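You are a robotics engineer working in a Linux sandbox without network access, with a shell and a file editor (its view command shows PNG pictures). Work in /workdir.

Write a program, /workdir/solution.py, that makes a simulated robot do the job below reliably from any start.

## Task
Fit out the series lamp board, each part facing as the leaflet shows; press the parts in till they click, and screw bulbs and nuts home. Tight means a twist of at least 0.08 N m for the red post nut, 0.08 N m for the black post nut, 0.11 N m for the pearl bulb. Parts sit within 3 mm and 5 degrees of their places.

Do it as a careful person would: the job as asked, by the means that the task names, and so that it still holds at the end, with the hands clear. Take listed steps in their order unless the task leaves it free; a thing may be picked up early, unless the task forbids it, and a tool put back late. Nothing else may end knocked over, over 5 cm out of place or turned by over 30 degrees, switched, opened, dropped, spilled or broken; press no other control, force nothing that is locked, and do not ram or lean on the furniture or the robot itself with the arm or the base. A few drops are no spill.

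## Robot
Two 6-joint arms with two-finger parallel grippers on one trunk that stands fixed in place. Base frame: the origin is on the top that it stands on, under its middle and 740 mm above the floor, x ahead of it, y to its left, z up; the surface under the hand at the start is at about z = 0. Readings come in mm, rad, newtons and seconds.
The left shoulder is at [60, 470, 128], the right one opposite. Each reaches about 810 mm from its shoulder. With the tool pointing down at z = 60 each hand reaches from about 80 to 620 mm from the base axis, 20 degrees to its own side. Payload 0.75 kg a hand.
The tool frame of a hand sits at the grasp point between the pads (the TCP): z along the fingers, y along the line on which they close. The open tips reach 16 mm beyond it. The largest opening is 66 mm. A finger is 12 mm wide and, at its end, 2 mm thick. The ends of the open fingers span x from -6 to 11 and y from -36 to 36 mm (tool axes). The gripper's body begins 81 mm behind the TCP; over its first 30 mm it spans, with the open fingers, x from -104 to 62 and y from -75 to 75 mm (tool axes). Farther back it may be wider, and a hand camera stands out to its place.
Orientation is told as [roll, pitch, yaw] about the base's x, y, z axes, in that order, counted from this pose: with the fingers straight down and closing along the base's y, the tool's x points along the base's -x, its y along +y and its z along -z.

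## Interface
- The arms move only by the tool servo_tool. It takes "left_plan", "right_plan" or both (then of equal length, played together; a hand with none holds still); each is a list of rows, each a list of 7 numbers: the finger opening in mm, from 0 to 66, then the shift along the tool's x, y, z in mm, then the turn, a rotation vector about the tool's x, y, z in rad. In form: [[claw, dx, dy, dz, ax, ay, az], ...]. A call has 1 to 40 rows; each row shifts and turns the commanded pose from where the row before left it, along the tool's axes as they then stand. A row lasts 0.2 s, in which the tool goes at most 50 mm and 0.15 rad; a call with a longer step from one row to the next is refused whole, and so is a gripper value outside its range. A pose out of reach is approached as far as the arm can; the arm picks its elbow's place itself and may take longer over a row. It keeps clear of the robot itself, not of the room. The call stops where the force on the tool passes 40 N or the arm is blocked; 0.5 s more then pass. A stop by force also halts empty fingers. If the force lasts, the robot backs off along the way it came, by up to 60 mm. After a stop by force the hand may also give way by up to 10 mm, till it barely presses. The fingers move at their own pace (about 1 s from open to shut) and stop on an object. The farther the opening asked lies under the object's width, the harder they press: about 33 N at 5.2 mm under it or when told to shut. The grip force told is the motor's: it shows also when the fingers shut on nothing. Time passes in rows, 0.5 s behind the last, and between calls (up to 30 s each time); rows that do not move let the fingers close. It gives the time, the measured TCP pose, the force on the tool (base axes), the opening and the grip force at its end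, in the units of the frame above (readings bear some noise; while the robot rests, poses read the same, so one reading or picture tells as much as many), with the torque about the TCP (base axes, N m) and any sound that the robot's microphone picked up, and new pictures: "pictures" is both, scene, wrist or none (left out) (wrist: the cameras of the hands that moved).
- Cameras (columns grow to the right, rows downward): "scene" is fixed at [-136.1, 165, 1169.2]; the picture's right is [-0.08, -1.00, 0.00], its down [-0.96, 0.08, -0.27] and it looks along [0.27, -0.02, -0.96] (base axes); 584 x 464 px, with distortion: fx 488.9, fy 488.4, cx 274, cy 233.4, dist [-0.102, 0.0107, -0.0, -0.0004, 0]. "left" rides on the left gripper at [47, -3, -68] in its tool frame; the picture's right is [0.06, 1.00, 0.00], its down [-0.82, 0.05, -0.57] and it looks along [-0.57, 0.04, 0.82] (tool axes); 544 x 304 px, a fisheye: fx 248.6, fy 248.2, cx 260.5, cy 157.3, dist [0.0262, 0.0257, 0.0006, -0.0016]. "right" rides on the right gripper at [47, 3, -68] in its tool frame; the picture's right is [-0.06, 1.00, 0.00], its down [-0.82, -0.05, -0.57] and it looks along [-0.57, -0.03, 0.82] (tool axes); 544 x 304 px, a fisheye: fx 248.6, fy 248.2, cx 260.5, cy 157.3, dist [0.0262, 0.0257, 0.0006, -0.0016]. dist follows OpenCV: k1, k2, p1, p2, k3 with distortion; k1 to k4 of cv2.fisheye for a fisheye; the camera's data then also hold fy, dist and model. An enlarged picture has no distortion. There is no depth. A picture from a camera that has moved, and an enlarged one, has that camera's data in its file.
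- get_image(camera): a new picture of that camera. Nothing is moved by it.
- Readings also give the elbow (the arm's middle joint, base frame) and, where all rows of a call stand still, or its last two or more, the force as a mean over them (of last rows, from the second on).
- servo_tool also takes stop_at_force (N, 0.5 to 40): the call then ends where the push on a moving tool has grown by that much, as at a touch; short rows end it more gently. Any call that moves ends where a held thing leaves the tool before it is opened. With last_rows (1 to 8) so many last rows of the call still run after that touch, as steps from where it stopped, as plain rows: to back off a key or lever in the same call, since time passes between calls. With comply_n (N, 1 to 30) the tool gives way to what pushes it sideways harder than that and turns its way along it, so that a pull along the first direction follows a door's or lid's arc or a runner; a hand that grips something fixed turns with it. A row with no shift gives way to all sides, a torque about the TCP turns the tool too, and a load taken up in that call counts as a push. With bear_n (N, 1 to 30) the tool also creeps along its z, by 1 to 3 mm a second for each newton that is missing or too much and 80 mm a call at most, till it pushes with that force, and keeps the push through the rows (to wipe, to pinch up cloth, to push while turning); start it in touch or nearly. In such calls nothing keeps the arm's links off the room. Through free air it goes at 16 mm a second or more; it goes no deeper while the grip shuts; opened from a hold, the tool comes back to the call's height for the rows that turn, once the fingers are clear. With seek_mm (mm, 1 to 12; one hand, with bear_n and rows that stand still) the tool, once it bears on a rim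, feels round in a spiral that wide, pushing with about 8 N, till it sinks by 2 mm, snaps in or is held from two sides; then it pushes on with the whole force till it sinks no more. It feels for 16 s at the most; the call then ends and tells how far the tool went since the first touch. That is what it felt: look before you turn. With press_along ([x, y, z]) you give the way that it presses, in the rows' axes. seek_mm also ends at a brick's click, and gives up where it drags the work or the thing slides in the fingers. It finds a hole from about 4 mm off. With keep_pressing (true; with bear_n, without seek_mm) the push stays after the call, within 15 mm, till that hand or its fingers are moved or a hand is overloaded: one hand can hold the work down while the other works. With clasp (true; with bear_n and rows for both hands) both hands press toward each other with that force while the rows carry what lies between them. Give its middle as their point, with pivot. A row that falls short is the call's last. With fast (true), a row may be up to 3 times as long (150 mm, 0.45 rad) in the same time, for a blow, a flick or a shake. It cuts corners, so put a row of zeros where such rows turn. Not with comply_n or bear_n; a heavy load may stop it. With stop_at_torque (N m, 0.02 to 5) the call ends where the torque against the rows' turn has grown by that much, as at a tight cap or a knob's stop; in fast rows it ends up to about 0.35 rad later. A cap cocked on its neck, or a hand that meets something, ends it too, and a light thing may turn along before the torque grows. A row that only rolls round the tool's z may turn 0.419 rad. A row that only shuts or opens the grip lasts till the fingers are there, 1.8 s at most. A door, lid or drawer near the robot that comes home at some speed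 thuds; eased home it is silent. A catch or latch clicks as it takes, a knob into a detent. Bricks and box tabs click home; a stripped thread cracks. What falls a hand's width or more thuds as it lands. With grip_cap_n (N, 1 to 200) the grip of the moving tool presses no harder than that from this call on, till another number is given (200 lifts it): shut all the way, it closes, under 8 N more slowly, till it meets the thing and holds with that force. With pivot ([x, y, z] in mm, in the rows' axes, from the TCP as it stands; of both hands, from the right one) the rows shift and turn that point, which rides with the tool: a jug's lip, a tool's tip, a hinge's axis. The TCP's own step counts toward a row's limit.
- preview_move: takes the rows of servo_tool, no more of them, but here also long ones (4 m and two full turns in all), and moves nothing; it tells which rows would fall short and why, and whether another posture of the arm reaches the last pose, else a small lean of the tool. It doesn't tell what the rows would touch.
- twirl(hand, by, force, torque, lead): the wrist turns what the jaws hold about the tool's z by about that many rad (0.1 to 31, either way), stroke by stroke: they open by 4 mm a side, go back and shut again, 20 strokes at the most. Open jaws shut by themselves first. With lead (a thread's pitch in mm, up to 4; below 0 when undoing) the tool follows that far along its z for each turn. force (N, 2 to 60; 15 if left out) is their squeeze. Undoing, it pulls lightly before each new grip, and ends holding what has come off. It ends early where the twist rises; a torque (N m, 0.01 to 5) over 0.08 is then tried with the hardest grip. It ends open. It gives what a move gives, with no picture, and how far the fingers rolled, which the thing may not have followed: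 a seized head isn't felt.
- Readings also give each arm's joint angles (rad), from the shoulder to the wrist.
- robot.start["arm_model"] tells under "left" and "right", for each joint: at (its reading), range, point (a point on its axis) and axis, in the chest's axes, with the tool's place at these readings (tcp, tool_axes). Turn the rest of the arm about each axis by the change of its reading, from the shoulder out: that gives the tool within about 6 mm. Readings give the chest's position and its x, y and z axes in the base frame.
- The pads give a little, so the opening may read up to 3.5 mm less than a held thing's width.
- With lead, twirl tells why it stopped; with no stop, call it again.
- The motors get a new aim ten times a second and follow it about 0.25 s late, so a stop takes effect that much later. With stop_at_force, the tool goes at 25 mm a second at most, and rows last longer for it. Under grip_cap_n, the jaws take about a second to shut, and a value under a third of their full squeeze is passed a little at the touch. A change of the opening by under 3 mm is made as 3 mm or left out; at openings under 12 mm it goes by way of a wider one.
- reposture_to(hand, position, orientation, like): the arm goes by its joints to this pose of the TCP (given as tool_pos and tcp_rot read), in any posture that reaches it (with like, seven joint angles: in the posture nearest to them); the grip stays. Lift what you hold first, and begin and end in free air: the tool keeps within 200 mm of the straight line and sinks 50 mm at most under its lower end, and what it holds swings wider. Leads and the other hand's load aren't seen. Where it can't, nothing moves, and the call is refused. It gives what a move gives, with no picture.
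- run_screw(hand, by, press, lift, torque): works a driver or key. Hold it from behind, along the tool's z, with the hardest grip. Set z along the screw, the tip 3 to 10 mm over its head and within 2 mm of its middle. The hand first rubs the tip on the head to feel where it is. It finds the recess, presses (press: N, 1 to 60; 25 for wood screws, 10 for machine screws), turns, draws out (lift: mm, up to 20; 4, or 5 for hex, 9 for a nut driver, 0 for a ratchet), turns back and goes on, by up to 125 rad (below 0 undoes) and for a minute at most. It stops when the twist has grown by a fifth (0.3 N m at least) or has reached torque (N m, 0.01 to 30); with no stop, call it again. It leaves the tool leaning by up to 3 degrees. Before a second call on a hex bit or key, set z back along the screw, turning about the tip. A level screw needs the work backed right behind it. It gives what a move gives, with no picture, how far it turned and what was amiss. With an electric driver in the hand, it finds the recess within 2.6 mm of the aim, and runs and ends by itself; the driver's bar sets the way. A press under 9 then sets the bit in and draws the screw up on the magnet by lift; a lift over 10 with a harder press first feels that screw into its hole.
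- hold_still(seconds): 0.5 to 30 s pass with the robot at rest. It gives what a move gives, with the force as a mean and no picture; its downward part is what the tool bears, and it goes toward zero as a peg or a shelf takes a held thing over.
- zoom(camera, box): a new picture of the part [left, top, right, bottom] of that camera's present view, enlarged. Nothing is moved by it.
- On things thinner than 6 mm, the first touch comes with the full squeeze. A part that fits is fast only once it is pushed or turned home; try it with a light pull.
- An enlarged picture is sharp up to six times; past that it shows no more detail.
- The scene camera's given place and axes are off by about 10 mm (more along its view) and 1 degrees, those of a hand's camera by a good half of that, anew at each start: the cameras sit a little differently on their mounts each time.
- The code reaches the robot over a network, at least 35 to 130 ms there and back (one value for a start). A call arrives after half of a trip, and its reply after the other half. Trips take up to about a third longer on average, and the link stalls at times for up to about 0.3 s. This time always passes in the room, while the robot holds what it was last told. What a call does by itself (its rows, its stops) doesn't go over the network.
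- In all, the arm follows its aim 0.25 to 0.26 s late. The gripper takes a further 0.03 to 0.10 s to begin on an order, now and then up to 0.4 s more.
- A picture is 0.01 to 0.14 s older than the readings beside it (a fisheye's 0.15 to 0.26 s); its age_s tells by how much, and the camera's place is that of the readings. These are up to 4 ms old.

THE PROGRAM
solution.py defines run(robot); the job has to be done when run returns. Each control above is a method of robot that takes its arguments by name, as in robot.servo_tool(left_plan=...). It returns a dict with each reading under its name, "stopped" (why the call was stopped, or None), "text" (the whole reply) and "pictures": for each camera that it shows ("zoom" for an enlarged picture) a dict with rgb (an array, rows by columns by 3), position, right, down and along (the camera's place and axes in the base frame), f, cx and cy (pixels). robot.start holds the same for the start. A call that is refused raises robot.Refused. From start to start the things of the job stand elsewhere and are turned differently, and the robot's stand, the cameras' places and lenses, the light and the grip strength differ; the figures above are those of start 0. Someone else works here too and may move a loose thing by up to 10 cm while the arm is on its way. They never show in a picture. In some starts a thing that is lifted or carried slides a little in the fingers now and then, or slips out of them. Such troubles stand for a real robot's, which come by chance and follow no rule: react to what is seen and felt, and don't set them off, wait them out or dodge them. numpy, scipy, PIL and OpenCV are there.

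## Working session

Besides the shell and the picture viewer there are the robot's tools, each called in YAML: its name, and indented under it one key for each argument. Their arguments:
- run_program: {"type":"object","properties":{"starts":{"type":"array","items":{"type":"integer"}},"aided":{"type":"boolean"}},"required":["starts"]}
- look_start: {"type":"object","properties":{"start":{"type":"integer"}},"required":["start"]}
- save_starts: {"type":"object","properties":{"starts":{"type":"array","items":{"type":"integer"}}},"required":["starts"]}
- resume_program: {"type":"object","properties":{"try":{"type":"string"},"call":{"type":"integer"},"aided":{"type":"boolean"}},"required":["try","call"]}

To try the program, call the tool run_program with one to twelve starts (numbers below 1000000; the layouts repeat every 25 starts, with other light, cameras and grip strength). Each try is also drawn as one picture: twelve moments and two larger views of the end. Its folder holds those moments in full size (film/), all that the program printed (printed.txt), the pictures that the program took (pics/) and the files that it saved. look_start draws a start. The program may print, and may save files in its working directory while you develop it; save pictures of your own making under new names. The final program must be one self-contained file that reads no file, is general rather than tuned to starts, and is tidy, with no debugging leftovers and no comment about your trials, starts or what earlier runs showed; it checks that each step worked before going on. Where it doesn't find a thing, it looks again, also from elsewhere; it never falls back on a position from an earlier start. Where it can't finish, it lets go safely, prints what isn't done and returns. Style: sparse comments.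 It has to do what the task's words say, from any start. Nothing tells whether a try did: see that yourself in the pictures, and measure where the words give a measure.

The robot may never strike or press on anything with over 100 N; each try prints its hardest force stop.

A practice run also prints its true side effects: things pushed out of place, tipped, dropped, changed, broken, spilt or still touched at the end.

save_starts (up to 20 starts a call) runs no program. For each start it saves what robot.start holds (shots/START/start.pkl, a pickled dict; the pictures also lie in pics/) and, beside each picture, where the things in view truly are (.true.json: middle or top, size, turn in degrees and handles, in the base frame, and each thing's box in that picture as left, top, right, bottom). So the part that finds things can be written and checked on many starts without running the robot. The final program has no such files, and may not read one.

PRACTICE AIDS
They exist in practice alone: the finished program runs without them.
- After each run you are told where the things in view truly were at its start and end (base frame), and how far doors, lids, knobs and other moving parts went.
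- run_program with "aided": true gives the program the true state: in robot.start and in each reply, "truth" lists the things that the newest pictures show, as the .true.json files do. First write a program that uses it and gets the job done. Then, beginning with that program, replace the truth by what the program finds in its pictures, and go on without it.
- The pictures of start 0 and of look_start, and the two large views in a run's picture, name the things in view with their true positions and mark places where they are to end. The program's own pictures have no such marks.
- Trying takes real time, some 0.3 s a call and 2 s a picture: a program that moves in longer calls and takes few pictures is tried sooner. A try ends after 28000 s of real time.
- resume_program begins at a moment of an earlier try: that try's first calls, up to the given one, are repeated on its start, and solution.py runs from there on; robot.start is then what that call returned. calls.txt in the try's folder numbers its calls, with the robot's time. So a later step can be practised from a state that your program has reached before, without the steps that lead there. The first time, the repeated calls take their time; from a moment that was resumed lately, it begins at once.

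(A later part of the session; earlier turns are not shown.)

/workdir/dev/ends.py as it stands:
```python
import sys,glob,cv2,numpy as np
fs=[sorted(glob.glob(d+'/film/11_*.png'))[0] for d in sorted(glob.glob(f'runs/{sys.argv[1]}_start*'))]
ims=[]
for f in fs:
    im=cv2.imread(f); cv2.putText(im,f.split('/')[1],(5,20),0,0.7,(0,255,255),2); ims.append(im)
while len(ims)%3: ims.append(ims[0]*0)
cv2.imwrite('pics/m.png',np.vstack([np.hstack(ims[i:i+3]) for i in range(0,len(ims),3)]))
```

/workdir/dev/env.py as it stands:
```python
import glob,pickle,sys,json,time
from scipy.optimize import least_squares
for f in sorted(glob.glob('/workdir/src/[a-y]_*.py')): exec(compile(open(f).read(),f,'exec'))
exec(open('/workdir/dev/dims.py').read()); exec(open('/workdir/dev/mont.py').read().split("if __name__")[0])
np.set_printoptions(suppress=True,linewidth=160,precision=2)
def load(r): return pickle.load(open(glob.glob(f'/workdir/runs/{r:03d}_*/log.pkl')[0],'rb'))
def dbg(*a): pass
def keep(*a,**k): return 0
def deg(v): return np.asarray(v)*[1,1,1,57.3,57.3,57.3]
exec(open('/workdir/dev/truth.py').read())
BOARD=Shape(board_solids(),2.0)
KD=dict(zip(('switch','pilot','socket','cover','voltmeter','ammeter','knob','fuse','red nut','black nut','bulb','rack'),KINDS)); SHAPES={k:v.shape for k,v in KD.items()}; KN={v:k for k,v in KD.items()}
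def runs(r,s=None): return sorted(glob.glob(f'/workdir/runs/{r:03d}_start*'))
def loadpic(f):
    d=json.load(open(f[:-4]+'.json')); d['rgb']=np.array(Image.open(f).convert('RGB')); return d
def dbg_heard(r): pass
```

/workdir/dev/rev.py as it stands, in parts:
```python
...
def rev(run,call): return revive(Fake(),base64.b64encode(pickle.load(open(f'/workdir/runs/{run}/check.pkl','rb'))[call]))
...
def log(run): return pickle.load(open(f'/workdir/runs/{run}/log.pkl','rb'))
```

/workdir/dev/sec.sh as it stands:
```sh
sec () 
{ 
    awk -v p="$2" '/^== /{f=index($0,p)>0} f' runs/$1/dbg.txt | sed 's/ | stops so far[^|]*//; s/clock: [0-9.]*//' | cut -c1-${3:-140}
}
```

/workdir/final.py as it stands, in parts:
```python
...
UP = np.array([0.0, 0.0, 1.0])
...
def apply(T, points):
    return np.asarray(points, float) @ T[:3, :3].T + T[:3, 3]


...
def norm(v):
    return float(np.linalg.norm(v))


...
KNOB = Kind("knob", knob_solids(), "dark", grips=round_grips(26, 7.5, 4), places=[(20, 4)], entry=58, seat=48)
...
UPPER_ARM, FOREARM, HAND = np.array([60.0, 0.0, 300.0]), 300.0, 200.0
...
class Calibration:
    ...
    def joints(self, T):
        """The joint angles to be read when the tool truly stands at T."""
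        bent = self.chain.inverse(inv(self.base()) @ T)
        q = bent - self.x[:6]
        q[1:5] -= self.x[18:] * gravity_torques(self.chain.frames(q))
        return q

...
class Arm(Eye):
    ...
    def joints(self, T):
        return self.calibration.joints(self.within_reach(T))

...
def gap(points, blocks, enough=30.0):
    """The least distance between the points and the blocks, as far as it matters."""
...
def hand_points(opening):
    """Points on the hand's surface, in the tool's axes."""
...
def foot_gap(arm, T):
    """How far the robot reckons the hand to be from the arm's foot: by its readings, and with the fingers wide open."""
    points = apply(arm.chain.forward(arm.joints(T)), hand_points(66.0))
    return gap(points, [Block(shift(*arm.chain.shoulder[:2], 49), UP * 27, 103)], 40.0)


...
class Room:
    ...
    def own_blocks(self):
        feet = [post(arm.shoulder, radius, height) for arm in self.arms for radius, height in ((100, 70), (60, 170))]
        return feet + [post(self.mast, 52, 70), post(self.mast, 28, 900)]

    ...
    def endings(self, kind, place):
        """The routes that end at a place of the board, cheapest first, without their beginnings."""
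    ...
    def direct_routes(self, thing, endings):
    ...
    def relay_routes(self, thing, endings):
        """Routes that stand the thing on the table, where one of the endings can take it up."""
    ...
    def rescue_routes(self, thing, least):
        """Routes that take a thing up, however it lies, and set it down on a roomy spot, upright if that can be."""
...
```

```bash
cd /workdir && sed -n 1900,2409p final.py
```

```text
            self.survey([self.sought])

    def survey(self, kinds, turned=0.0):
        """Searches the table for these kinds: from afar, then with a hand wherever the view was blocked.

        With the hands `turned`, it's a second search: by hand alone, and trusting no kind of which too many are known.
        """
        self.make_way(None)
        if turned:
            self.mistaken = []
            self.room.things = [thing for thing in self.room.things if self.surplus(thing.kind) <= 0]
        cells = CELLS.reshape(-1, 3)
        unseen = np.min([block.distance(cells) for block in self.room.blocks() + self.room.own_blocks()], 0) > 12
        unseen &= np.min([np.linalg.norm(cells - arm.shoulder, axis=1) for arm in self.arms], 0) < 660
        unseen = unseen.reshape(CELLS.shape[:2])
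        for x in (120, 460):
            for y in (-470, -160, 160, 470):
                if self.lacking(kinds) and not turned:
                    unseen &= ~self.scan(self.scene, (x, y, 0), 200)
        for thing in self.room.things:
            unseen &= thing.block().distance(cells).reshape(unseen.shape) > 20
        for _ in range(20):
            self.follow_hints(0.5, 2)
            if not (self.lacking(kinds) and unseen.any()):
                break
            crowd = ndimage.gaussian_filter(unseen.astype(float), 3.0, mode="constant") * unseen
            spot = cells[crowd.argmax()]
            unseen &= ~self.scan_by_hand(spot, turned) & (np.linalg.norm(CELLS - spot, axis=2) > 45)
        self.follow_hints(0.3, 6)


# ---------------------------------------------------------------- the job

# How a part may have slid along the fingers and tilted between them.
SLIPS = ((0, 0), (5, 0), (5, 0.17), (5, -0.17), (0, 0.17), (0, -0.17), (10, 0), (-10, 0))


class Load:
    """A part in a hand, with its pose H in the tool's axes."""

    def __init__(self, kind, route, H):
        self.kind, self.route, self.H = kind, route, H
        self.arm, self.grasp = route.arm, route.grasp
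        self.width, self.tries, self.origin, self.place = self.arm.opening, 0, self.T, None
        self.shape = kind.whole if route.purpose == "rescue" else kind.shape

    @property
    def T(self):
        return self.arm.tool @ self.H

    @property
    def points(self):
        return apply(self.H, np.r_[self.kind.whole.points, self.kind.vertices][::8])

    @property
    def aim(self):
        """The point of the tool that has to be placed, and the turn that may remain."""
        return self.H[:3, 3], min(0.018, 1.2 / self.kind.size[0])

    @property
    def slid(self):
        off = self.grasp.T @ self.H
        return off[2, 3] < -3 or norm(off[:2, 3]) > 4 or tilt_of(off) > 0.07

    @property
    def lost(self):
        return self.arm.opening < self.width - max(5.0, 0.2 * self.width)


class Fitter(Scout):
    """Picks the parts up and fits them to the board."""

    def __init__(self, robot):
        super().__init__(robot)
        self.undone = {}

    # ---- choosing

    def offers(self, things, place):
        """The ways to bring one of the things nearer to its place, each with that thing; the best come first."""
        room = self.room
        things = [thing for thing in things if not thing.standing] or things
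        if things[0].standing:
            endings = room.endings(things[0].kind, place)
            if not endings:
                return
            offers = [(thing, route) for thing in things for route in room.direct_routes(thing, endings)[:6]]
            offers.sort(key=lambda offer: offer[1].cost)
            while offers and offers[0][1].cost < endings[0].cost + 110:
                yield offers.pop(0)
            for thing in things:
                offers += [(thing, route) for route in room.relay_routes(thing, endings)[:6]]
                offers.sort(key=lambda offer: offer[1].cost + 60 * (offer[1].purpose == "relay"))
                while offers:
                    yield offers.pop(0)
        for least, thing in product((-1.5, -6.0), things):
            yield from ((thing, route) for route in room.rescue_routes(thing, least))

    def choose(self, kind, place):
        """The part to take next for a place, and the way to carry it."""
        room = self.room
        for turned in (0.0, 0.9, -0.9):
            if not any(thing.kind is kind for thing in room.things):
                self.survey([kind], turned)
        left = sum((kind, spot) not in room.fitted for spot in kind.places)
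        things = sorted((thing for thing in room.things if thing.kind is kind), key=lambda thing: -thing.quality)[:left]
        if not things:
            raise Defeat("it is nowhere to be seen")
        for thing, route in self.offers(things, place):
            arm, T = route.arm, thing.T @ route.grasp.T
            near_self = gap(apply(T, hand_points(route.grasp.opening)), room.own_blocks(), 32.0) < 32
            self.make_way(arm)
            if not near_self or arm.can_go(shift(z=160) @ T, arm.raised(T, 50), T):
                return thing, route
        room.things = [thing for thing in room.things if thing.kind is not kind]
        raise Setback("there is no way to bring it to its place")

    # ---- picking up

    def recognise(self, arm, thing):
        """Looks from above whether a thing is still about where it was, and what stands round it."""
        view = arm.look(around(thing.middle, 40 + thing.kind.size.max() / 2))
        seen = identify(view, arm.camera, levels(view, arm.camera), self.fixed_shapes(arm), [(thing.kind, thing.T)], 16)
        glaring = seen and thing.kind.hue == "dark" and seen.fit.score > 0.42
        if not (seen and (seen.quality > 0.3 or glaring) and abs(seen.T[2, 3]) < 10):
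            self.room.things.remove(thing)
            self.note_things(arm, view)
            self.search(thing.middle, (400.0,))
            raise Setback("it isn't where it was")
        thing.T, thing.quality = levelled(seen.T, 0.0), 1.0
        self.note_things(arm, view)
        return levelled(seen.T)

    def home_in(self, thing, route):
        """Brings the open hand just over a thing; gives its pose as the hand sees it from there."""
        room, arm, grasp, kind = self.room, route.arm, route.grasp, thing.kind
        P, usual = thing.T, route.purpose != "rescue"
        over = apply(P, kind.whole.points)[:, 2].max() - apply(P @ grasp.T, TIP)[2]
        arm.claw = grasp.opening
        if usual:
            length = np.ptp(apply(inv(grasp.T), kind.corners)[:, 0])
            self.travel(arm, arm.raised(P @ grasp.T, over + 40 + 0.3 * length) @ shift(x=max(0.0, length / 2 - 20)))
            P = self.recognise(arm, thing)
            cost = room.rate(arm, thing.T @ grasp.T, grasp.opening, room.blocks(thing), room.own_blocks(), least=1.0)
            if cost == np.inf:
                raise Setback("it needs another grasp")
            arm.move(arm.raised(P @ grasp.T, over + 10), rest=2)
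            shape, spread = kind.shape, [2, 2, 3, 0.005, 0.005, 0.04 if kind.period else 0.001]
        else:
            self.travel(arm, (arm.raised if arm.near_foot(P @ grasp.T) else backed_off)(P @ grasp.T, over + 14))
            shape, spread = kind.whole, [3, 3, 3, 0.03, 0.03, 0.03]
        view = arm.look(apply(P, kind.middle + (kind.corners - kind.middle) * (1.15 if usual else 1.5)))
        fit = find_pose(view, shape, inv(arm.camera) @ P, np.array(spread), (0.04 if usual else 0.08) * view.f[0],
                        self.fixed_shapes(arm), None if kind is BULB else "table", kind.middle)
        if fit.score < (0.3 if usual else 0.22):
            raise Setback("it has been moved")
        seen = arm.camera @ fit.T
        return levelled(seen) if usual else shift(*apply(seen, kind.middle) - thing.middle) @ P

    def pick(self, thing, route):
        arm, grasp, kind = route.arm, route.grasp, thing.kind
        P = self.home_in(thing, route)
        for rise in (0.0, 2.5):
            T = shift(z=rise) @ P @ grasp.T
            arm.move(T, 12.0)
            if norm(arm.settle(T, 0.9, 1.2, 3)) > 6:
                raise Setback("the hand doesn't get down to it")
            H = inv(arm.tool) @ P
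            arm.grip(0)
            excess = arm.opening - grasp.width
            if -4 - 0.25 * max(grasp.depth, 8) < excess < (11 if route.purpose == "rescue" else 1.2):
                break
            arm.grip(max(grasp.opening, arm.opening + 8))
            if rise or not 0 < excess < 12:
                raise Setback("the fingers didn't close on it squarely")
        H[1, 3] -= (H @ grasp.T)[1, 3]
        self.room.things.remove(thing)
        self.load = Load(kind, route, H)

    def fetch(self, kind, place):
        """Picks up a part; a grasp that fails is liked less, and a fallen part that eludes it is doubted."""
        room, (thing, route) = self.room, self.choose(kind, place)
        try:
            self.pick(thing, route)
        except Setback:
            route.grasp.cost += 20
            if route.purpose == "rescue":
                room.shunned.append(thing.T @ route.grasp.T)
                room.things.remove(thing)
                if len(room.shunned) % 3:
                    self.hints.append(thing)
                else:
                    self.mistaken.append(thing.middle)
                self.search(thing.middle)
            raise

    # ---- carrying

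    def carry(self, goal):
        """Takes the load to a pose; tells whether it can be seen how it lies in the fingers."""
        load = self.load
        load.tries += 1
        self.travel(load.arm, goal @ inv(load.H))
        return self.sight_load()

    def sight_load(self):
        load, arm, kind = self.load, self.load.arm, self.load.kind
        if load.lost:
            raise Setback("it has slipped out")
        view, mount = arm.look(apply(load.T, kind.corners * 1.25)), arm.calibration.mount()
        pinch, others, yaw = pose(TIP - 5 * UP), self.fixed_shapes(arm), 0.04 if kind.period else 0.001
        about, prior = (inv(load.H) @ pinch)[:3, 3], inv(mount) @ load.H
        fit = find_pose(view, load.shape, prior, np.array([1.5, 1.5, 1.5, 0.007, 0.007, yaw]), 0.04 * view.f[0],
                        others, None, about)
        for k, (slide, tilt) in enumerate(SLIPS):
            if k == 0 or fit.score < 0.5:
                guess = inv(mount) @ pinch @ twist([0, 0, slide, 0, tilt, 0]) @ inv(pinch) @ load.H
                other = find_pose(view, load.shape, guess, np.array([2.5, 2.5, 3, 0.04, 0.04, yaw]), 0.07 * view.f[0],
                                  others, None, about)
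                fit = other if other.score > fit.score + 0.04 else fit
        if fit.score > 0.3:
            load.H = mount @ fit.T
        return fit.score > 0.3

    def release(self, play=10.0):
        load, arm = self.load, self.load.arm
        if arm.claw < load.width:
            arm.relax()
            arm.grip(load.width + play)

    def let_go(self, play=10.0):
        arm = self.load.arm
        self.release(play)
        self.load = None
        arm.move(arm.raised(arm.tool, 40), 15.0)

    def put_down(self, goal):
        load, arm, kind = self.load, self.load.arm, self.load.kind
        self.carry(shift(z=25) @ goal)
        T = goal @ inv(load.H)
        if stoop(T) == np.inf or arm.stretch(T) > FULL_STRETCH:
            T = goal @ load.grasp.T
        T = shift(z=-kind.lowest(T @ load.H)) @ T
        arm.move(shift(z=9) @ T, 8.0)
        arm.lower(shift(z=1) @ T, 9, apply(load.H, kind.middle))
        P = load.T
        self.let_go(24)
        if load.route.purpose == "rescue":
            self.search(apply(P, kind.middle), (215.0, 400.0))
        else:
            self.room.things.append(Thing(kind, levelled(P, 0.0)))

    def put_aside(self):
        """Stands the load on the nearest free spot that suits the hand, or else where it was taken from."""
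        room, load, arm = self.room, self.load, self.load.arm
        blocks, own, opening = room.blocks(), room.own_blocks(), min(66, round(load.width) + 10)
        for spot in room.free_spots(Thing(load.kind, load.T), [arm])[:80]:
            goals = [load.kind.lying(turn(UP * yaw) @ load.route.goal[:3, :3], *spot, 0) for yaw in HOURS]
            goals = [Q for Q in goals if gap(apply(Q, load.kind.shape.points[::6]), blocks + own, 15.0) >= 15]
            costs = [room.rate(arm, Q @ inv(load.H), opening, blocks, own, -9, 8) for Q in goals]
            if min(costs, default=np.inf) < 40:
                return self.put_down(goals[np.argmin(costs)])
        self.put_down(load.origin)

    # ---- fitting

    def local_board(self, arm):
        """The board's pose as this hand sees it from where it is."""
        room = self.room
        fit, about = self.sight_board(arm, 16, [4, 4, 4, 0.015, 0.015, 0.02])
        if fit.score < (0.5 if self.load.tries == 1 else 0.33):
            self.follow_board()
            raise Setback("the board isn't where it was")
        seen = arm.camera @ fit.T
        drift = untwist(inv(room.board @ pose(about)) @ seen @ pose(about))
        if norm(drift[:2]) > 2.5 or abs(drift[5]) > 0.012:
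            room.board = room.board @ pose(about) @ flat(*drift[[0, 1, 5]]) @ pose(-about)
        return seen

    def resight(self, site):
        """The load's place as the hand sees it now, since the board may have given way."""
        arm = self.load.arm
        fit, _ = self.sight_board(arm, 16, [4, 4, 4, 0.015, 0.015, 0.02])
        return arm.camera @ fit.T @ self.load.place if fit.score > 0.45 else site

    def offer(self, place):
        """Brings the load just over its place; gives the place's pose as the hand sees it."""
        load, arm, kind = self.load, self.load.arm, self.load.kind
        cost, goal = self.room.rate_place(arm, kind, place, inv(load.grasp.T), load.grasp.width)
        if cost == np.inf:
            load.tries = np.inf
            raise Setback("this grasp doesn't suit its place any more")
        local = flat(*place, yaw_of(inv(self.room.board) @ goal))
        if not self.carry(self.room.board @ local @ shift(z=kind.entry + 18)):
            raise Setback("it can't be seen how it lies in the fingers")
        load.place = local
        site = self.local_board(arm) @ local
        T = site @ shift(z=kind.entry + kind.hover) @ inv(load.H)
        arm.move(shift(z=7) @ T, 8.0)
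        arm.lower(T, 0, *load.aim)
        arm.settle(T, 0.7, 2.5, 3, *load.aim)
        return site

    def height_at(self, site):
        return (inv(site) @ self.load.T)[2, 3]

    def yaw_at(self, site):
        return yaw_of(inv(site) @ self.load.T)

    def has_entered(self, site):
        return self.load.arm.clicked or self.height_at(site) < (self.load.kind.entry + self.load.kind.rest) / 2

    def back_off(self, site, why):
        load = self.load
        load.arm.move(shift(z=load.kind.entry + 18 - self.height_at(site)) @ load.arm.tool, 8.0)
        raise Setback(why)

    def sink(self, site, force):
        """Lets the load down into its place, feeling round where it stands on the rim."""
        load, arm, kind = self.load, self.load.arm, self.load.kind
        arm.clicked = False
        arm.lower(site @ shift(z=kind.entry) @ inv(load.H), kind.entry - kind.rest, *load.aim)
        for options in ({}, {"seek_mm": 3}):
            if not self.has_entered(site):
                arm.bear(force, **options)
        if not self.has_entered(site):
            self.back_off(site, "it doesn't go in")

    def review(self, site, anew=False):
        """Looks how the load stands in its place, and takes a square hold of it if it has slid."""
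        load, arm = self.load, self.load.arm
        arm.relax()
        self.sight_load()
        seen = inv(site) @ load.T
        if arm.clicked:
            return
        if not self.has_entered(site) or tilt_of(seen) > 0.2:
            self.back_off(site, "it doesn't go in")
        if load.slid or anew:
            P = site @ flat(0, 0, yaw_of(seen) if load.kind.round else 0, seen[2, 3])
            arm.grip(load.grasp.width + 9)
            arm.move(P @ load.grasp.T, 5.0)
            arm.settle(P @ load.grasp.T, 1.0, 1.5, 3)
            load.H = inv(arm.tool) @ P
            arm.grip(0)
            self.sight_load()

    def press(self, site):
        """Presses the load in till it has clicked, and stays in when the fingers open."""
        load, arm, kind = self.load, self.load.arm, self.load.kind
        self.sink(site, 8)
        for attempt, force in enumerate((24, 30, 30)):
            if not arm.clicked and (attempt or load.slid or kind.round):
                self.review(site, attempt > 1)
                if kind.round and abs(self.yaw_at(site)) > 0.02 and not arm.clicked:
                    arm.spin(self.yaw_at(site), rest=1)
            if not arm.clicked:
                arm.bear(force)
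            if arm.clicked:
                self.release()
                if arm.clicked:
                    return
                arm.grip(0)
        arm.relax()
        if not arm.clicked:
            self.back_off(site, "it doesn't click")

    def true_up(self, site):
        """Turns a round part in its seat till it is seen to face the right way; tells whether it does."""
        load, arm = self.load, self.load.arm
        for _ in range(4):
            self.release()
            site = self.resight(site)
            load.H = inv(arm.tool) @ site @ flat(0, 0, self.yaw_at(site), load.kind.seat)
            self.sight_load()
            if arm.clicked and abs(self.yaw_at(site)) < 0.04:
                return True
            arm.grip(0)
            self.sight_load()
            arm.spin(self.yaw_at(site), 0.03, rest=2)
            if not arm.clicked:
                arm.bear(24)
        return False

    def screw(self, site):
        """Turns the load home in strokes, slowly toward the end of its thread; tells whether it got tight."""
        load, arm, kind = self.load, self.load.arm, self.load.kind
        pitch, turns, tight = kind.thread
        self.sink(site, 5)
        if load.slid:
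            self.review(site)
        arm.bear(5)
        arm.relax()
        end, T, trim = self.height_at(site) - pitch * turns, arm.tool, np.zeros(3)
        left, stalls, proof = 2 * np.pi * turns, 0, 0.0
        while left > -4 * np.pi and stalls < 14:
            start, quick, halted = arm.roll, left > 1.9, False
            angle = min(2.85 - start, left - 1.5 if quick else 0.95)
            if angle > 0.3:
                step, limit = (0.41, 0.25) if quick else (0.1, 1.25 * tight)
                reply = arm.spin(angle, step, shift(*trim) @ T, pitch, stop_at_torque=limit)
                rolled = arm.roll - start
                left -= rolled
                T = shift(z=-pitch * rolled / (2 * np.pi)) @ T
                halted = bool(reply["stopped"]) or load.lost or (left < 0 and norm(arm.miss(T)[0][:2]) > 3.5)
            stalls += halted
            if halted and arm.roll < 2.6 and (left < 1.0 or stalls > 2) and not load.lost:
                start = arm.roll
                sure = self.snug(tight) * (1.0 if left < 1.0 else 0.5)
                proof = proof + sure if sure else 0.0
                if proof >= 1:
                    return True
                left -= arm.roll - start
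            if halted or arm.roll > 2.4:
                arm.grip(load.grasp.width + 9)
                if halted and left < 1.0:
                    site = self.resight(site)
                T = site @ shift(z=max(end + pitch * left / (2 * np.pi), kind.seat)) @ load.grasp.T
                arm.spin(-2.85 - arm.roll, T=shift(*trim) @ T)
                miss, _ = arm.miss(T)
                trim += 0.6 * np.clip(miss, -4, 4)
                with suppress(Setback):
                    arm.settle(rolled_like(T, arm.tool), 2.0 if left > 1.9 else 1.3, 2.5, 3, TIP, 0.06)
                arm.grip(0)
        return False

    def snug(self, tight):
        """Gives the load a last bit of a turn; tells from 0 to 1 how sure it is to be tight.

        It is sure where the load resists hard, or where the fingers slip after a lasting twist.
        """
        arm, twists, lasting = self.load.arm, [0.0] * 3, 0.0
        while len(twists) < 19 and arm.roll < 2.97:
            arm.spin(0.03, rest=2)
            twists.append(-arm.read[:3, 2] @ arm.reading("ft_torque") - ROLL_FRICTION)
            lasting = max(lasting, np.mean(twists[-4:]))
            if np.mean(twists[-2:]) > tight + 0.1 or twists[-1] > 0.28:
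                return 1.0
            if lasting > tight + 0.03 and np.mean(twists[-2:]) < lasting - 0.045:
                return 1.0
        return 0.5 * (lasting > tight + 0.03)

    def install(self, site, place):
        kind = self.load.kind
        if not kind.thread:
            self.press(site)
            if kind.round and not self.true_up(site):
                self.undone[kind, place] = "it doesn't face the right way"
        elif not self.screw(site):
            self.undone[kind, place] = "it doesn't get tight"
        self.room.add_fitted(kind, place)
        self.let_go()

    def advance(self, kind, place):
        """Takes the next step toward having a part of this kind in its place."""
        load = self.load
        if load is None:
            self.fetch(kind, place)
        elif load.lost:
            self.load = None
            self.search(load.T[:3, 3])
        elif load.tries >= 3:
            load.grasp.cost += 25
            self.put_aside()
        elif load.route.purpose != "fit":
            self.put_down(load.route.goal)
        else:
            self.install(self.offer(place), place)

    def persist(self, step, done, tries):
        """Repeats a step, whatever goes wrong in it, till its aim is reached; tells whether it is."""
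        for _ in range(tries):
            if done():
                break
            with suppress(Setback, self.robot.Refused, ValueError, cv2.error):
                step()
        return done()

    def fit_part(self, kind, place):
        self.sought, self.hints, self.mistaken, self.room.shunned = kind, [], [], []
        self.undone.pop((kind, place), None)
        try:
            if kind is COVER and any(other in STEPS[0] for other, _ in self.undone):
                raise Defeat("a module is missing under it")
            if not self.persist(lambda: self.advance(kind, place), lambda: (kind, place) in self.room.fitted, 40):
                raise Defeat("it fails again and again")
        except Defeat as defeat:
            self.undone[kind, place] = str(defeat)
        self.persist(self.put_aside, lambda: not self.load or self.load.lost, 3)
        self.load = None

    def fit_all(self):
        """Fits the parts in the leaflet's order; those that fail get a second turn at the end."""
        for kind, place in 2 * [(kind, place) for kind in KINDS for place in kind.places]:
            if (kind, place) not in self.room.fitted:
                self.fit_part(kind, place)

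    def work(self):
        if self.persist(self.get_bearings, lambda: self.has_bearings, 3):
            self.persist(lambda: self.survey(KINDS), lambda: not self.lacking(KINDS), 2)
            self.fit_all()
        else:
            print("Nothing is done: the board is nowhere to be seen.")
        self.persist(lambda: self.make_way(None), lambda: self.working is None, 3)
        for (kind, place), why in self.undone.items():
            print(f"Not done: the {kind.name} at {place} on the board: {why}.")


def run(robot):
    Fitter(robot).work()
```

```bash
cd /workdir && . dev/sec.sh; sec 036_start69 "knob" 230 | head -70; cat runs/036_start69/printed.txt | tail -5; python3 dev/ends.py 036
```

```text
== knob (20, 4) call 457 clock 1220.80
      preview every row is in reach
  route right rescue [ 140. -220.] 57.59 lean 0.70 w 26 d 4 at [ 144.98 -378.59] -94.53 end tilt 0.00 0.70
    near 145 0.64 [-0.09 -0.45 -0.3   0.08  0.14  0.8 ]
      HALT | stopped in row 5 (right hand): the force on the tool passed its limit at 40 N (the readings are from after the stop); the commanded pose is now the measured one
    seen knob 0.73 [ 145.24 -378.67    0.  ] -93.30 tilt 0.00
  SETBACK stopped in row 5 (right hand): the force on the tool passed its limit at 40 N (the readings are from after the stop); the commanded pose is now the measured one 
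      preview every row is in reach
  route right rescue [ 140. -220.] 117.13 lean 0.70 w 26 d 4 at [ 145.24 -378.67] -93.30 end tilt 0.00 0.70
    near 147 0.64 [-0.38 -0.71 -0.64  0.22  0.05 -0.36]
      HALT | stopped in row 5 (right hand): the force on the tool passed its limit at 46 N (the readings are from after the stop); the commanded pose is now the measured one
    seen knob 0.76 [ 145.8  -378.82    0.  ] -94.66 tilt 0.00
  SETBACK stopped in row 5 (right hand): the force on the tool passed its limit at 46 N (the readings are from after the stop); the commanded pose is now the measured one 
      preview every row is in reach
  route right rescue [ 140. -220.] 122.26 lean 0.40 w 26 d 4 at [ 145.8  -378.82] -94.66 end tilt 0.00 0.40
    near 149 0.66 [-0.78 -0.97 -0.82  0.05  0.22  1.03]
      settled 0 [ 0.23 -0.6  -0.81]
    grip 24.70 26 33.10
    held 150 0.88 0.88 [-0.17  0.4  -0.84  0.32 -0.1  -0.89]
        lower [  0.16  -0.08 -13.32] False
        lower [  0.42   0.41 -10.49] False
        lower [ 0.18  0.12 -7.7 ] False
        lower [ 0.16  0.23 -7.7 ] False
        lower [ 0.16  0.22 -7.49] False
    down [ 139.85 -220.23   -0.48] -0.52 0.09
        look 151
        look 152
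    seen knob 0.75 [ 141.11 -220.43    0.  ] -64.59 tilt 0.00
  route right fit [327.17 -78.  ] 0.50 lean 0 w 26 d 4 at [ 141.11 -220.43] -64.59 end tilt 0.00 0.00
    part 154 0.75 0.75 [-0.12  0.37 -1.15  0.19  0.35  0.15]
    near 156 0.68 [-0.19 -0.04  0.34  0.05  0.13 -0.11]
      settled 0 [ 0.72 -0.06 -0.42]
    grip 24.70 26 33.40
    held 157 0.74 0.74 [ 0.19  0.31 -0.76  0.04 -0.35  0.04]
    board 158 0.67 581 [-0.21  0.33  0.48 -0.15  0.   -0.03]
        lower [ 0.51  1.09 -1.68] False
        lower [-0.24 -0.28 -0.65] False
      settled 0 [-0.24 -0.28 -0.65]
    offered [-0.28  0.24 61.65 -0.37 -0.37 -0.09]
        lower [ -1.35  -2.33 -10.14] False
        lower [ 0.14 -0.04 -6.41] False
        lower [ 0.61 -0.54 -3.4 ] False
        lower [ 0.75 -0.62 -1.28] False
        lower [ 0.55 -0.4   0.12] False
      at [-0.39 -0.53 49.88 -0.19  0.61  0.16]
      at [-0.39 -0.53 49.88 -0.19  0.61  0.16]
      at [-0.39 -0.53 49.88 -0.19  0.61  0.16]
    held 159 0.72 0.72 [ 0.07  0.01 -0.14  0.07 -0.03 -0.02]
      at [-0.36 -0.01 49.51 -0.26  0.5   0.16]
      HEARD snap 1315.60
      bear 24 [-1.7, -1.2, 29.3]  | heard: snap
      at [-1.63 -0.06 45.22  0.22  1.21  0.08]
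setbacks 4
real 2912 in calls 2718
```

View /workdir/pics/m.png

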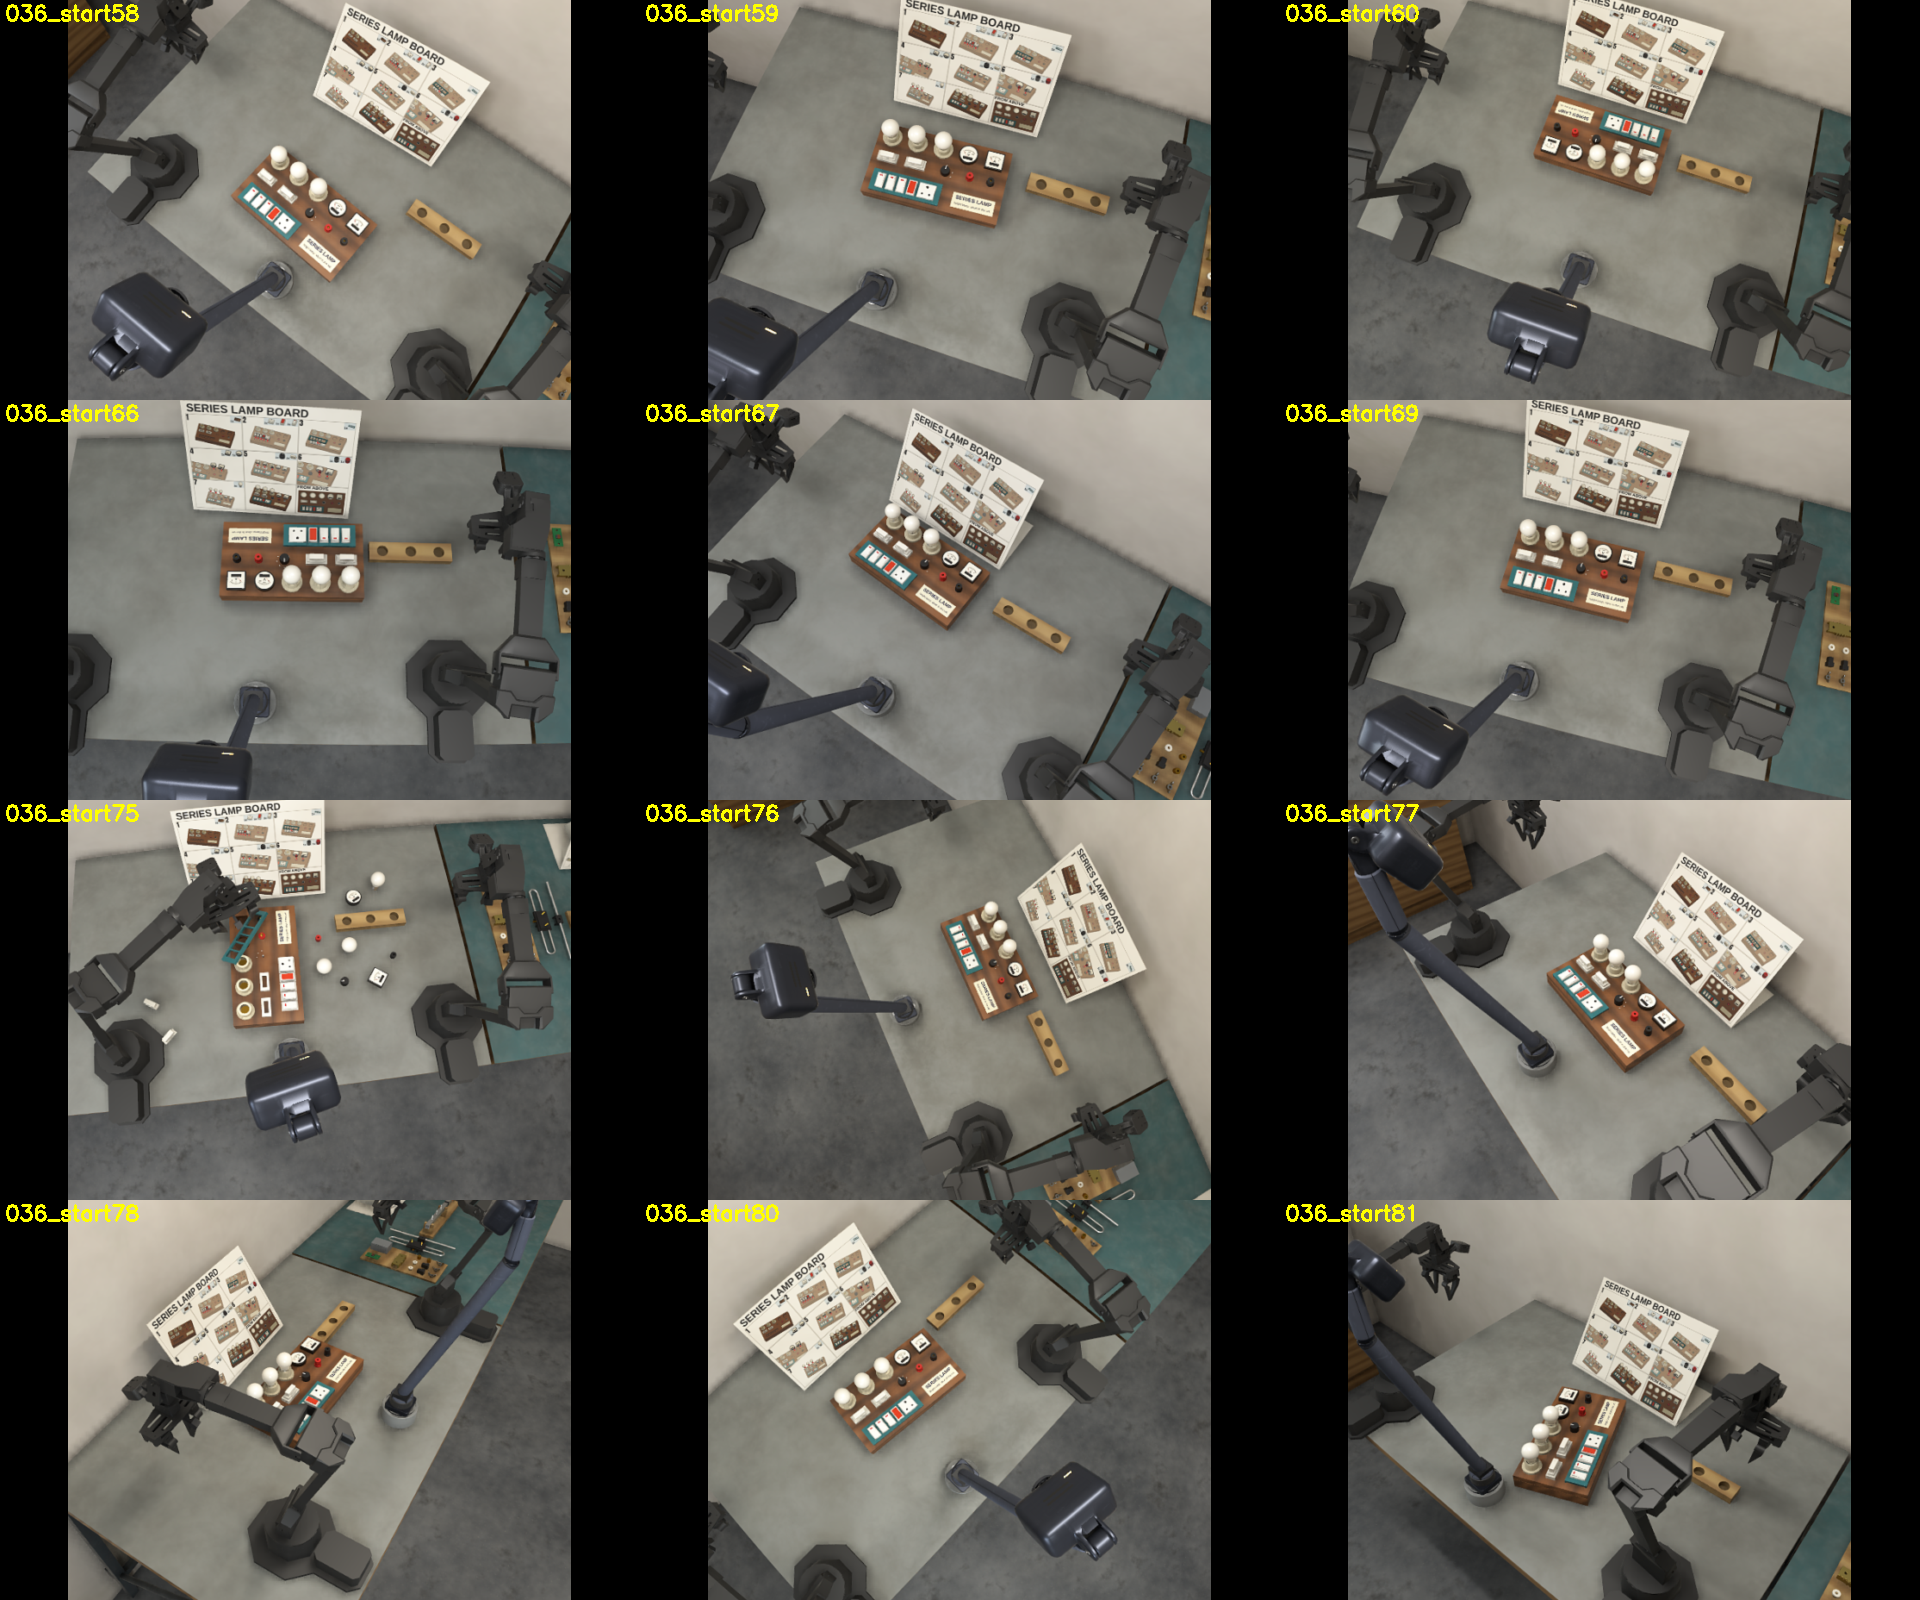

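```bash
cd /workdir && cat dev/rev.py; cat dev/hooks.py | head -120; grep -n "passed its limit" runs/036_start69/calls.txt | cut -c1-300; sed -n 455,470p runs/036_start69/calls.txt | cut -c1-200
```

```text
exec(open('/workdir/dev/env.py').read())
import zlib,base64
_h=open('/workdir/dev/hooks.py').read(); _d=dbg
exec(_h[_h.index('class Counter'):_h.index('def dump')].replace('_pk','pickle').replace('_zl','zlib').replace('_b64','base64').replace('_tm','time'))
class Fake: start={}; Refused=Exception
NK={k.name:k for k in KINDS}
def rev(run,call): return revive(Fake(),base64.b64encode(pickle.load(open(f'/workdir/runs/{run}/check.pkl','rb'))[call]))
def shape_of(e):
    S=board_solids()
    for k,p in e.get('fitted',[]): S+=[s.moved(flat(*p,0,NK[k].seat)) for s in NK[k].shape.solids]
    return Shape(S,2.0,bears=True)
def others_of(e):
    o=[(shape_of(e),inv(e['cam'])@e['board'])]+([(LEAFLET,inv(e['cam'])@e['leaflet'])] if e.get('leaflet') is not None else [])
    if e.get('mount') is not None: o+=[(Shape(finger_solids(e['op']),0.7),inv(e['mount']))]
    return o
def log(run): return pickle.load(open(f'/workdir/runs/{run}/log.pkl','rb'))

import pickle as _pk, time as _tm, io as _io, base64 as _b64, zlib as _zl
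LOG=[]; _OUT=[]; TRACK=[]; _T0=_tm.time(); CHECK={}
def dbg(*a):
    if isinstance(a[0],str) and a[0].strip()=='crossing' and a[3]>=20: return
    with np.printoptions(suppress=True,precision=2,linewidth=200): _OUT.append(' '.join(f'{v:.2f}' if isinstance(v,float) else str(v) for v in a))
def dbg_heard(r):
    if r.get('heard'): dbg('      HEARD',r['heard'],r['clock'])
def deg(v): return np.asarray(v)*[1,1,1,57.3,57.3,57.3]
def said(r): return ' | '.join(l for l in r['text'].split('\n') if not l.startswith(('left_','right_','chest','truth')) and 'joints allow' not in l)[:220]
def track(a,start,way,heading,rest,n):
    TRACK.append(dict(side=a.name,start=start,prev=way[-2] if len(way)>1 else start,goal=way[-1],aim=a.chain.inverse(a.aim),q=a.q,heading=heading,rest=rest,n=n,miss=(a.tool-a.calibration.tool(way[-1]))[:3,3],claw=a.claw))
_vi=View.__init__
def _vi2(self,pic): _vi(self,pic); self.pic=pic
View.__init__=_vi2
def keep(tag,view,**kw): LOG.append(dict(tag=tag,pic=view.pic,**kw)); return len(LOG)-1
class Counter:
    def __init__(s,r,n=0): s._r=r; s.n=n; s.start=r.start; s.Refused=r.Refused; s.clock=0; s.wait=0
    def __getattr__(s,k):
        f=getattr(s._r,k)
        def g(**kw):
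            s.n+=1; t=_tm.time()
            try: r=f(**kw)
            finally: s.wait+=_tm.time()-t
            s.clock=r.get('clock',s.clock); return r
        return g
def state_of(j):
    def lens(v): return {k:(np.zeros(x.shape,np.uint8) if k=='rgb' else x) for k,x in v.pic.items()}
    arms=[dict(side=a.name,lens=lens(a.lens),x=a.calibration.x,mount=a.calibration.told_mount,reply={k:v for k,v in a.reply.items() if k not in('pictures','truth')},
        **{k:getattr(a,k) for k in ('claw','aim','heading','bias','moved','q','read','opening')}) for a in j.arms]
    r=j.room
    return dict(arms=arms,scene=lens(j.scene.lens),camera=j.scene.camera,board=r.board,leaflet=r.leaflet,things=[(t.kind.name,t.T,t.quality) for t in r.things],
        fitted=[(k.name,p) for k,p in r.fitted],working=j.working and j.working.name,n=j.robot.n)
def checkpoint(j,tag):
    if j.load is None: CHECK[j.robot.n]=_zl.compress(_pk.dumps(state_of(j)))
    dbg('==',tag,'call',j.robot.n,'clock',j.robot.clock)
def revive(robot,blob):
    d=_pk.loads(_zl.decompress(_b64.b64decode(blob))); NK={k.name:k for k in KINDS}; robot=Counter(robot,d['n'])
    j=Fitter.__new__(Fitter); j.robot=robot; j.load=j.sought=None; j.mistaken=[]; j.hints=[]; j.undone={}; j.has_bearings=True; j.arms=[]
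    j.scene=Eye.__new__(Eye); j.scene.robot,j.scene.name,j.scene.lens,j.scene.camera=robot,'scene',View(d['scene']),d['camera']
    for e in d['arms']:
        a=Arm.__new__(Arm); a.robot,a.name,a.lens=robot,e['side'],View(e['lens']); a.chain=Chain(a.name); a.calibration=Calibration(a.chain,e['mount']); a.calibration.x=e['x']
        a.knows_fingers,a.clicked=True,False
        for k in ('claw','aim','heading','bias','moved','q','read','opening','reply'): setattr(a,k,e[k])
        j.arms.append(a)
    r=j.room=Room(j.arms); r.board,r.leaflet=d['board'],d['leaflet']; r.things=[Thing(NK[k],T,q) for k,T,q in d['things']]
    for k,p in d['fitted']: r.add_fitted(NK[k],p)
    j.working=next((a for a in j.arms if a.name==d['working']),None)
    return j
def dump(robot=None):
    _pk.dump(LOG,open('log.pkl','wb')); _pk.dump(TRACK,open('track.pkl','wb')); _pk.dump(CHECK,open('check.pkl','wb')); open('dbg.txt','w').write('\n'.join(_OUT)+'\n')
    print('real',round(_tm.time()-_T0),'in calls',robot and round(robot.wait))
def dbg_peek(j,arm,site):
    if 'truth' not in j.robot.start: return
    r=j.robot.get_image(camera=arm.name); tr=r.get('truth'); tr=tr['things'] if isinstance(tr,dict) else tr
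    n=keep('peek',View(r['pictures'][arm.name]),cam=arm.camera,site=site,op=arm.opening,mount=arm.calibration.mount(),board=j.room.board)
    dbg('        peek',n,'tq',arm.reply[arm.name+'_ft_torque'],'F',arm.reply[arm.name+'_force'],[(x['name'][:6],x['centre'],x['yaw'],x.get('tilt')) for x in tr if 'board' in x['name'] or 'bulb' in x['name'] and x['centre'][2]>50])
def dbg_look(eye):
    dbg('        look',keep('look',View(eye.robot.get_image(camera=eye.name)['pictures'][eye.name]),cam=eye.camera))

def dbg_trace(e):
    import traceback
    return '' if isinstance(e,Setback) else 'ERROR '+traceback.format_exc()[-900:]
def dbg_checkpoint(j,tag): checkpoint(j,tag)
def dbg_wanted(j,kind,place):
    if ONLY and kind not in ONLY: return False
    checkpoint(j,f'{kind.name} {place}'); return True
455 1218.4 s reposture_to
456 1219.4 s servo_tool
457 1220.8 s servo_tool
458 1222.7 s preview_move
459 1226.7 s servo_tool
460 1226.8 s zoom
461 1228.3 s servo_tool
462 1229.1 s reposture_to
463 1234.7 s servo_tool
464 1234.8 s zoom
465 1237.9 s preview_move
466 1244.5 s servo_tool
467 1244.5 s zoom
468 1246.2 s servo_tool
469 1247.0 s reposture_to
470 1252.8 s servo_tool
```

```bash
cd /workdir && cat dev/e11.py | head -120; grep -l "HALT" runs/03[3-8]*/dbg.txt | while read f; do echo $f; grep -c "passed its limit" $f; done | paste - - | awk '$2>0'
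```

```text
ONLY=None
LIMIT=12
BLOBS=[]
class Abort(BaseException): pass
_dbg=dbg; _n=[0]
def dbg(*a):
    _dbg(*a)
    if a[0]=='  SETBACK':
        _n[0]+=1
        if _n[0]>=LIMIT: raise Abort()
    if a[0]=='  DEFEAT': print('defeat',a[1]); raise Abort()
    if a[0]=='==': _n[1:]=[len(LOG)]
    if len(_n)>1 and len(LOG)>_n[1]+110: _n[1:]=[]; raise Abort()
def run(robot):
    global ONLY
    j=None
    try:
        if BLOBS:
            _,blob,ONLY=min(BLOBS,key=lambda b:norm(np.array(b[0])-np.r_[robot.start['left_tool_pos'],robot.start['right_tool_pos']]))
            j=revive(robot,blob); ONLY=ONLY and eval(ONLY)
        else: j=Fitter(Counter(robot))
        j.work(); checkpoint(j,'end')
    except Abort: print('aborted')
    finally: print('setbacks',_n[0]); dump(j and j.robot)
runs/035_start51/dbg.txt	2
runs/036_start69/dbg.txt	4
```

```bash
cd /workdir && grep -n -B4 -A3 "HALT.*passed its limit" runs/035_start51/dbg.txt | cut -c1-200; cat > /tmp/t.py <<'E'
exec(open('/workdir/dev/rev.py').read())
j=rev('036_start69',457); room=j.room; arm=j.arms[1]
th=[t for t in room.things if t.kind is KNOB][0]
print('thing',th.T[:3,3],'shoulder',arm.shoulder, 'dist',norm((th.T[:3,3]-arm.shoulder)[:2]))
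L=log('036_start69')
for n in (145,146,147,149):
    e=L[n]; print(n,e['tag'],[k for k in e], )
rs=room.rescue_routes(th,-1.5)
for r in rs:
    T=th.T@r.grasp.T; q=r.arm.joints(T)
    print(r.arm.name,round(r.cost,1),round(r.grasp.lean,2),'q',q.round(2),'foot',round(foot_gap(r.arm,T),1),'own',round(gap(apply(T,hand_points(r.grasp.opening)),room.own_blocks(),60.),1),'wrist',apply(T,-HAND*UP).round(),'x',T[:3,0].round(2),'z',T[:3,2].round(2))
ends=room.endings(KNOB,KNOB.places[0]); print(len(ends),len(room.direct_routes(th,ends)),len(room.relay_routes(th,ends)))
from PIL import Image
ims=[L[n]['pic']['rgb'] for n in (145,146,147,149)]
Image.fromarray(np.concatenate([cv2.resize(i,(480,480)) for i in ims],1)).save('/workdir/pics/m.png')
E
python3 /tmp/t.py
```

```text
thing [ 144.98 -378.59    0.  ] shoulder [  62.77 -468.84  127.28] dist 122.08485666911719
145 near ['tag', 'pic', 'kind', 'cam', 'P', 'T', 'op', 'mount']
146 scan ['tag', 'pic', 'cam', 'eye', 'board', 'leaflet', 'op', 'mount', 'things', 'fitted']
147 near ['tag', 'pic', 'kind', 'cam', 'P', 'T', 'op', 'mount']
149 near ['tag', 'pic', 'kind', 'cam', 'P', 'T', 'op', 'mount']
right 57.6 0.7 q [ 0.84  0.12  2.44 -0.04  1.26  0.  ] foot 23.8 own 16.8 wrist [ 238. -276.  169.] x [-0.52 -0.57  0.64] z [-0.43 -0.48 -0.76]
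right 58.1 0.6 q [ 0.84  0.03  2.49 -0.04  1.19  0.  ] foot 23.3 own 16.7 wrist [ 227. -289.  182.] x [-0.56 -0.61  0.56] z [-0.38 -0.42 -0.83]
right 72.7 0.6 q [ 0.84  0.04  2.48 -0.04  1.19  0.  ] foot 26.1 own 19.7 wrist [ 229. -287.  182.] x [-0.56 -0.61  0.56] z [-0.38 -0.42 -0.83]
right 73.0 0.7 q [ 0.84  0.12  2.43 -0.04  1.26  0.  ] foot 26.5 own 19.8 wrist [ 240. -274.  169.] x [-0.52 -0.57  0.64] z [-0.43 -0.48 -0.76]
right 76.3 0.6 q [ 0.84  0.03  2.49 -0.04  1.19  0.  ] foot 23.3 own 15.8 wrist [ 227. -289.  182.] x [-0.56 -0.61  0.56] z [-0.38 -0.42 -0.83]
right 78.8 0.5 q [ 0.84 -0.06  2.54 -0.04  1.12  0.  ] foot 17.6 own 16.8 wrist [ 215. -302.  193.] x [-0.59 -0.65  0.48] z [-0.32 -0.35 -0.88]
right 85.5 0.7 q [ 0.84  0.12  2.44 -0.04  1.26  0.  ] foot 23.8 own 15.9 wrist [ 238. -276.  169.] x [-0.52 -0.57  0.64] z [-0.43 -0.48 -0.76]
right 87.9 0.5 q [ 0.84 -0.05  2.53 -0.04  1.13  0.  ] foot 20.3 own 19.7 wrist [ 217. -300.  193.] x [-0.59 -0.65  0.48] z [-0.32 -0.35 -0.88]
90 0 0
```

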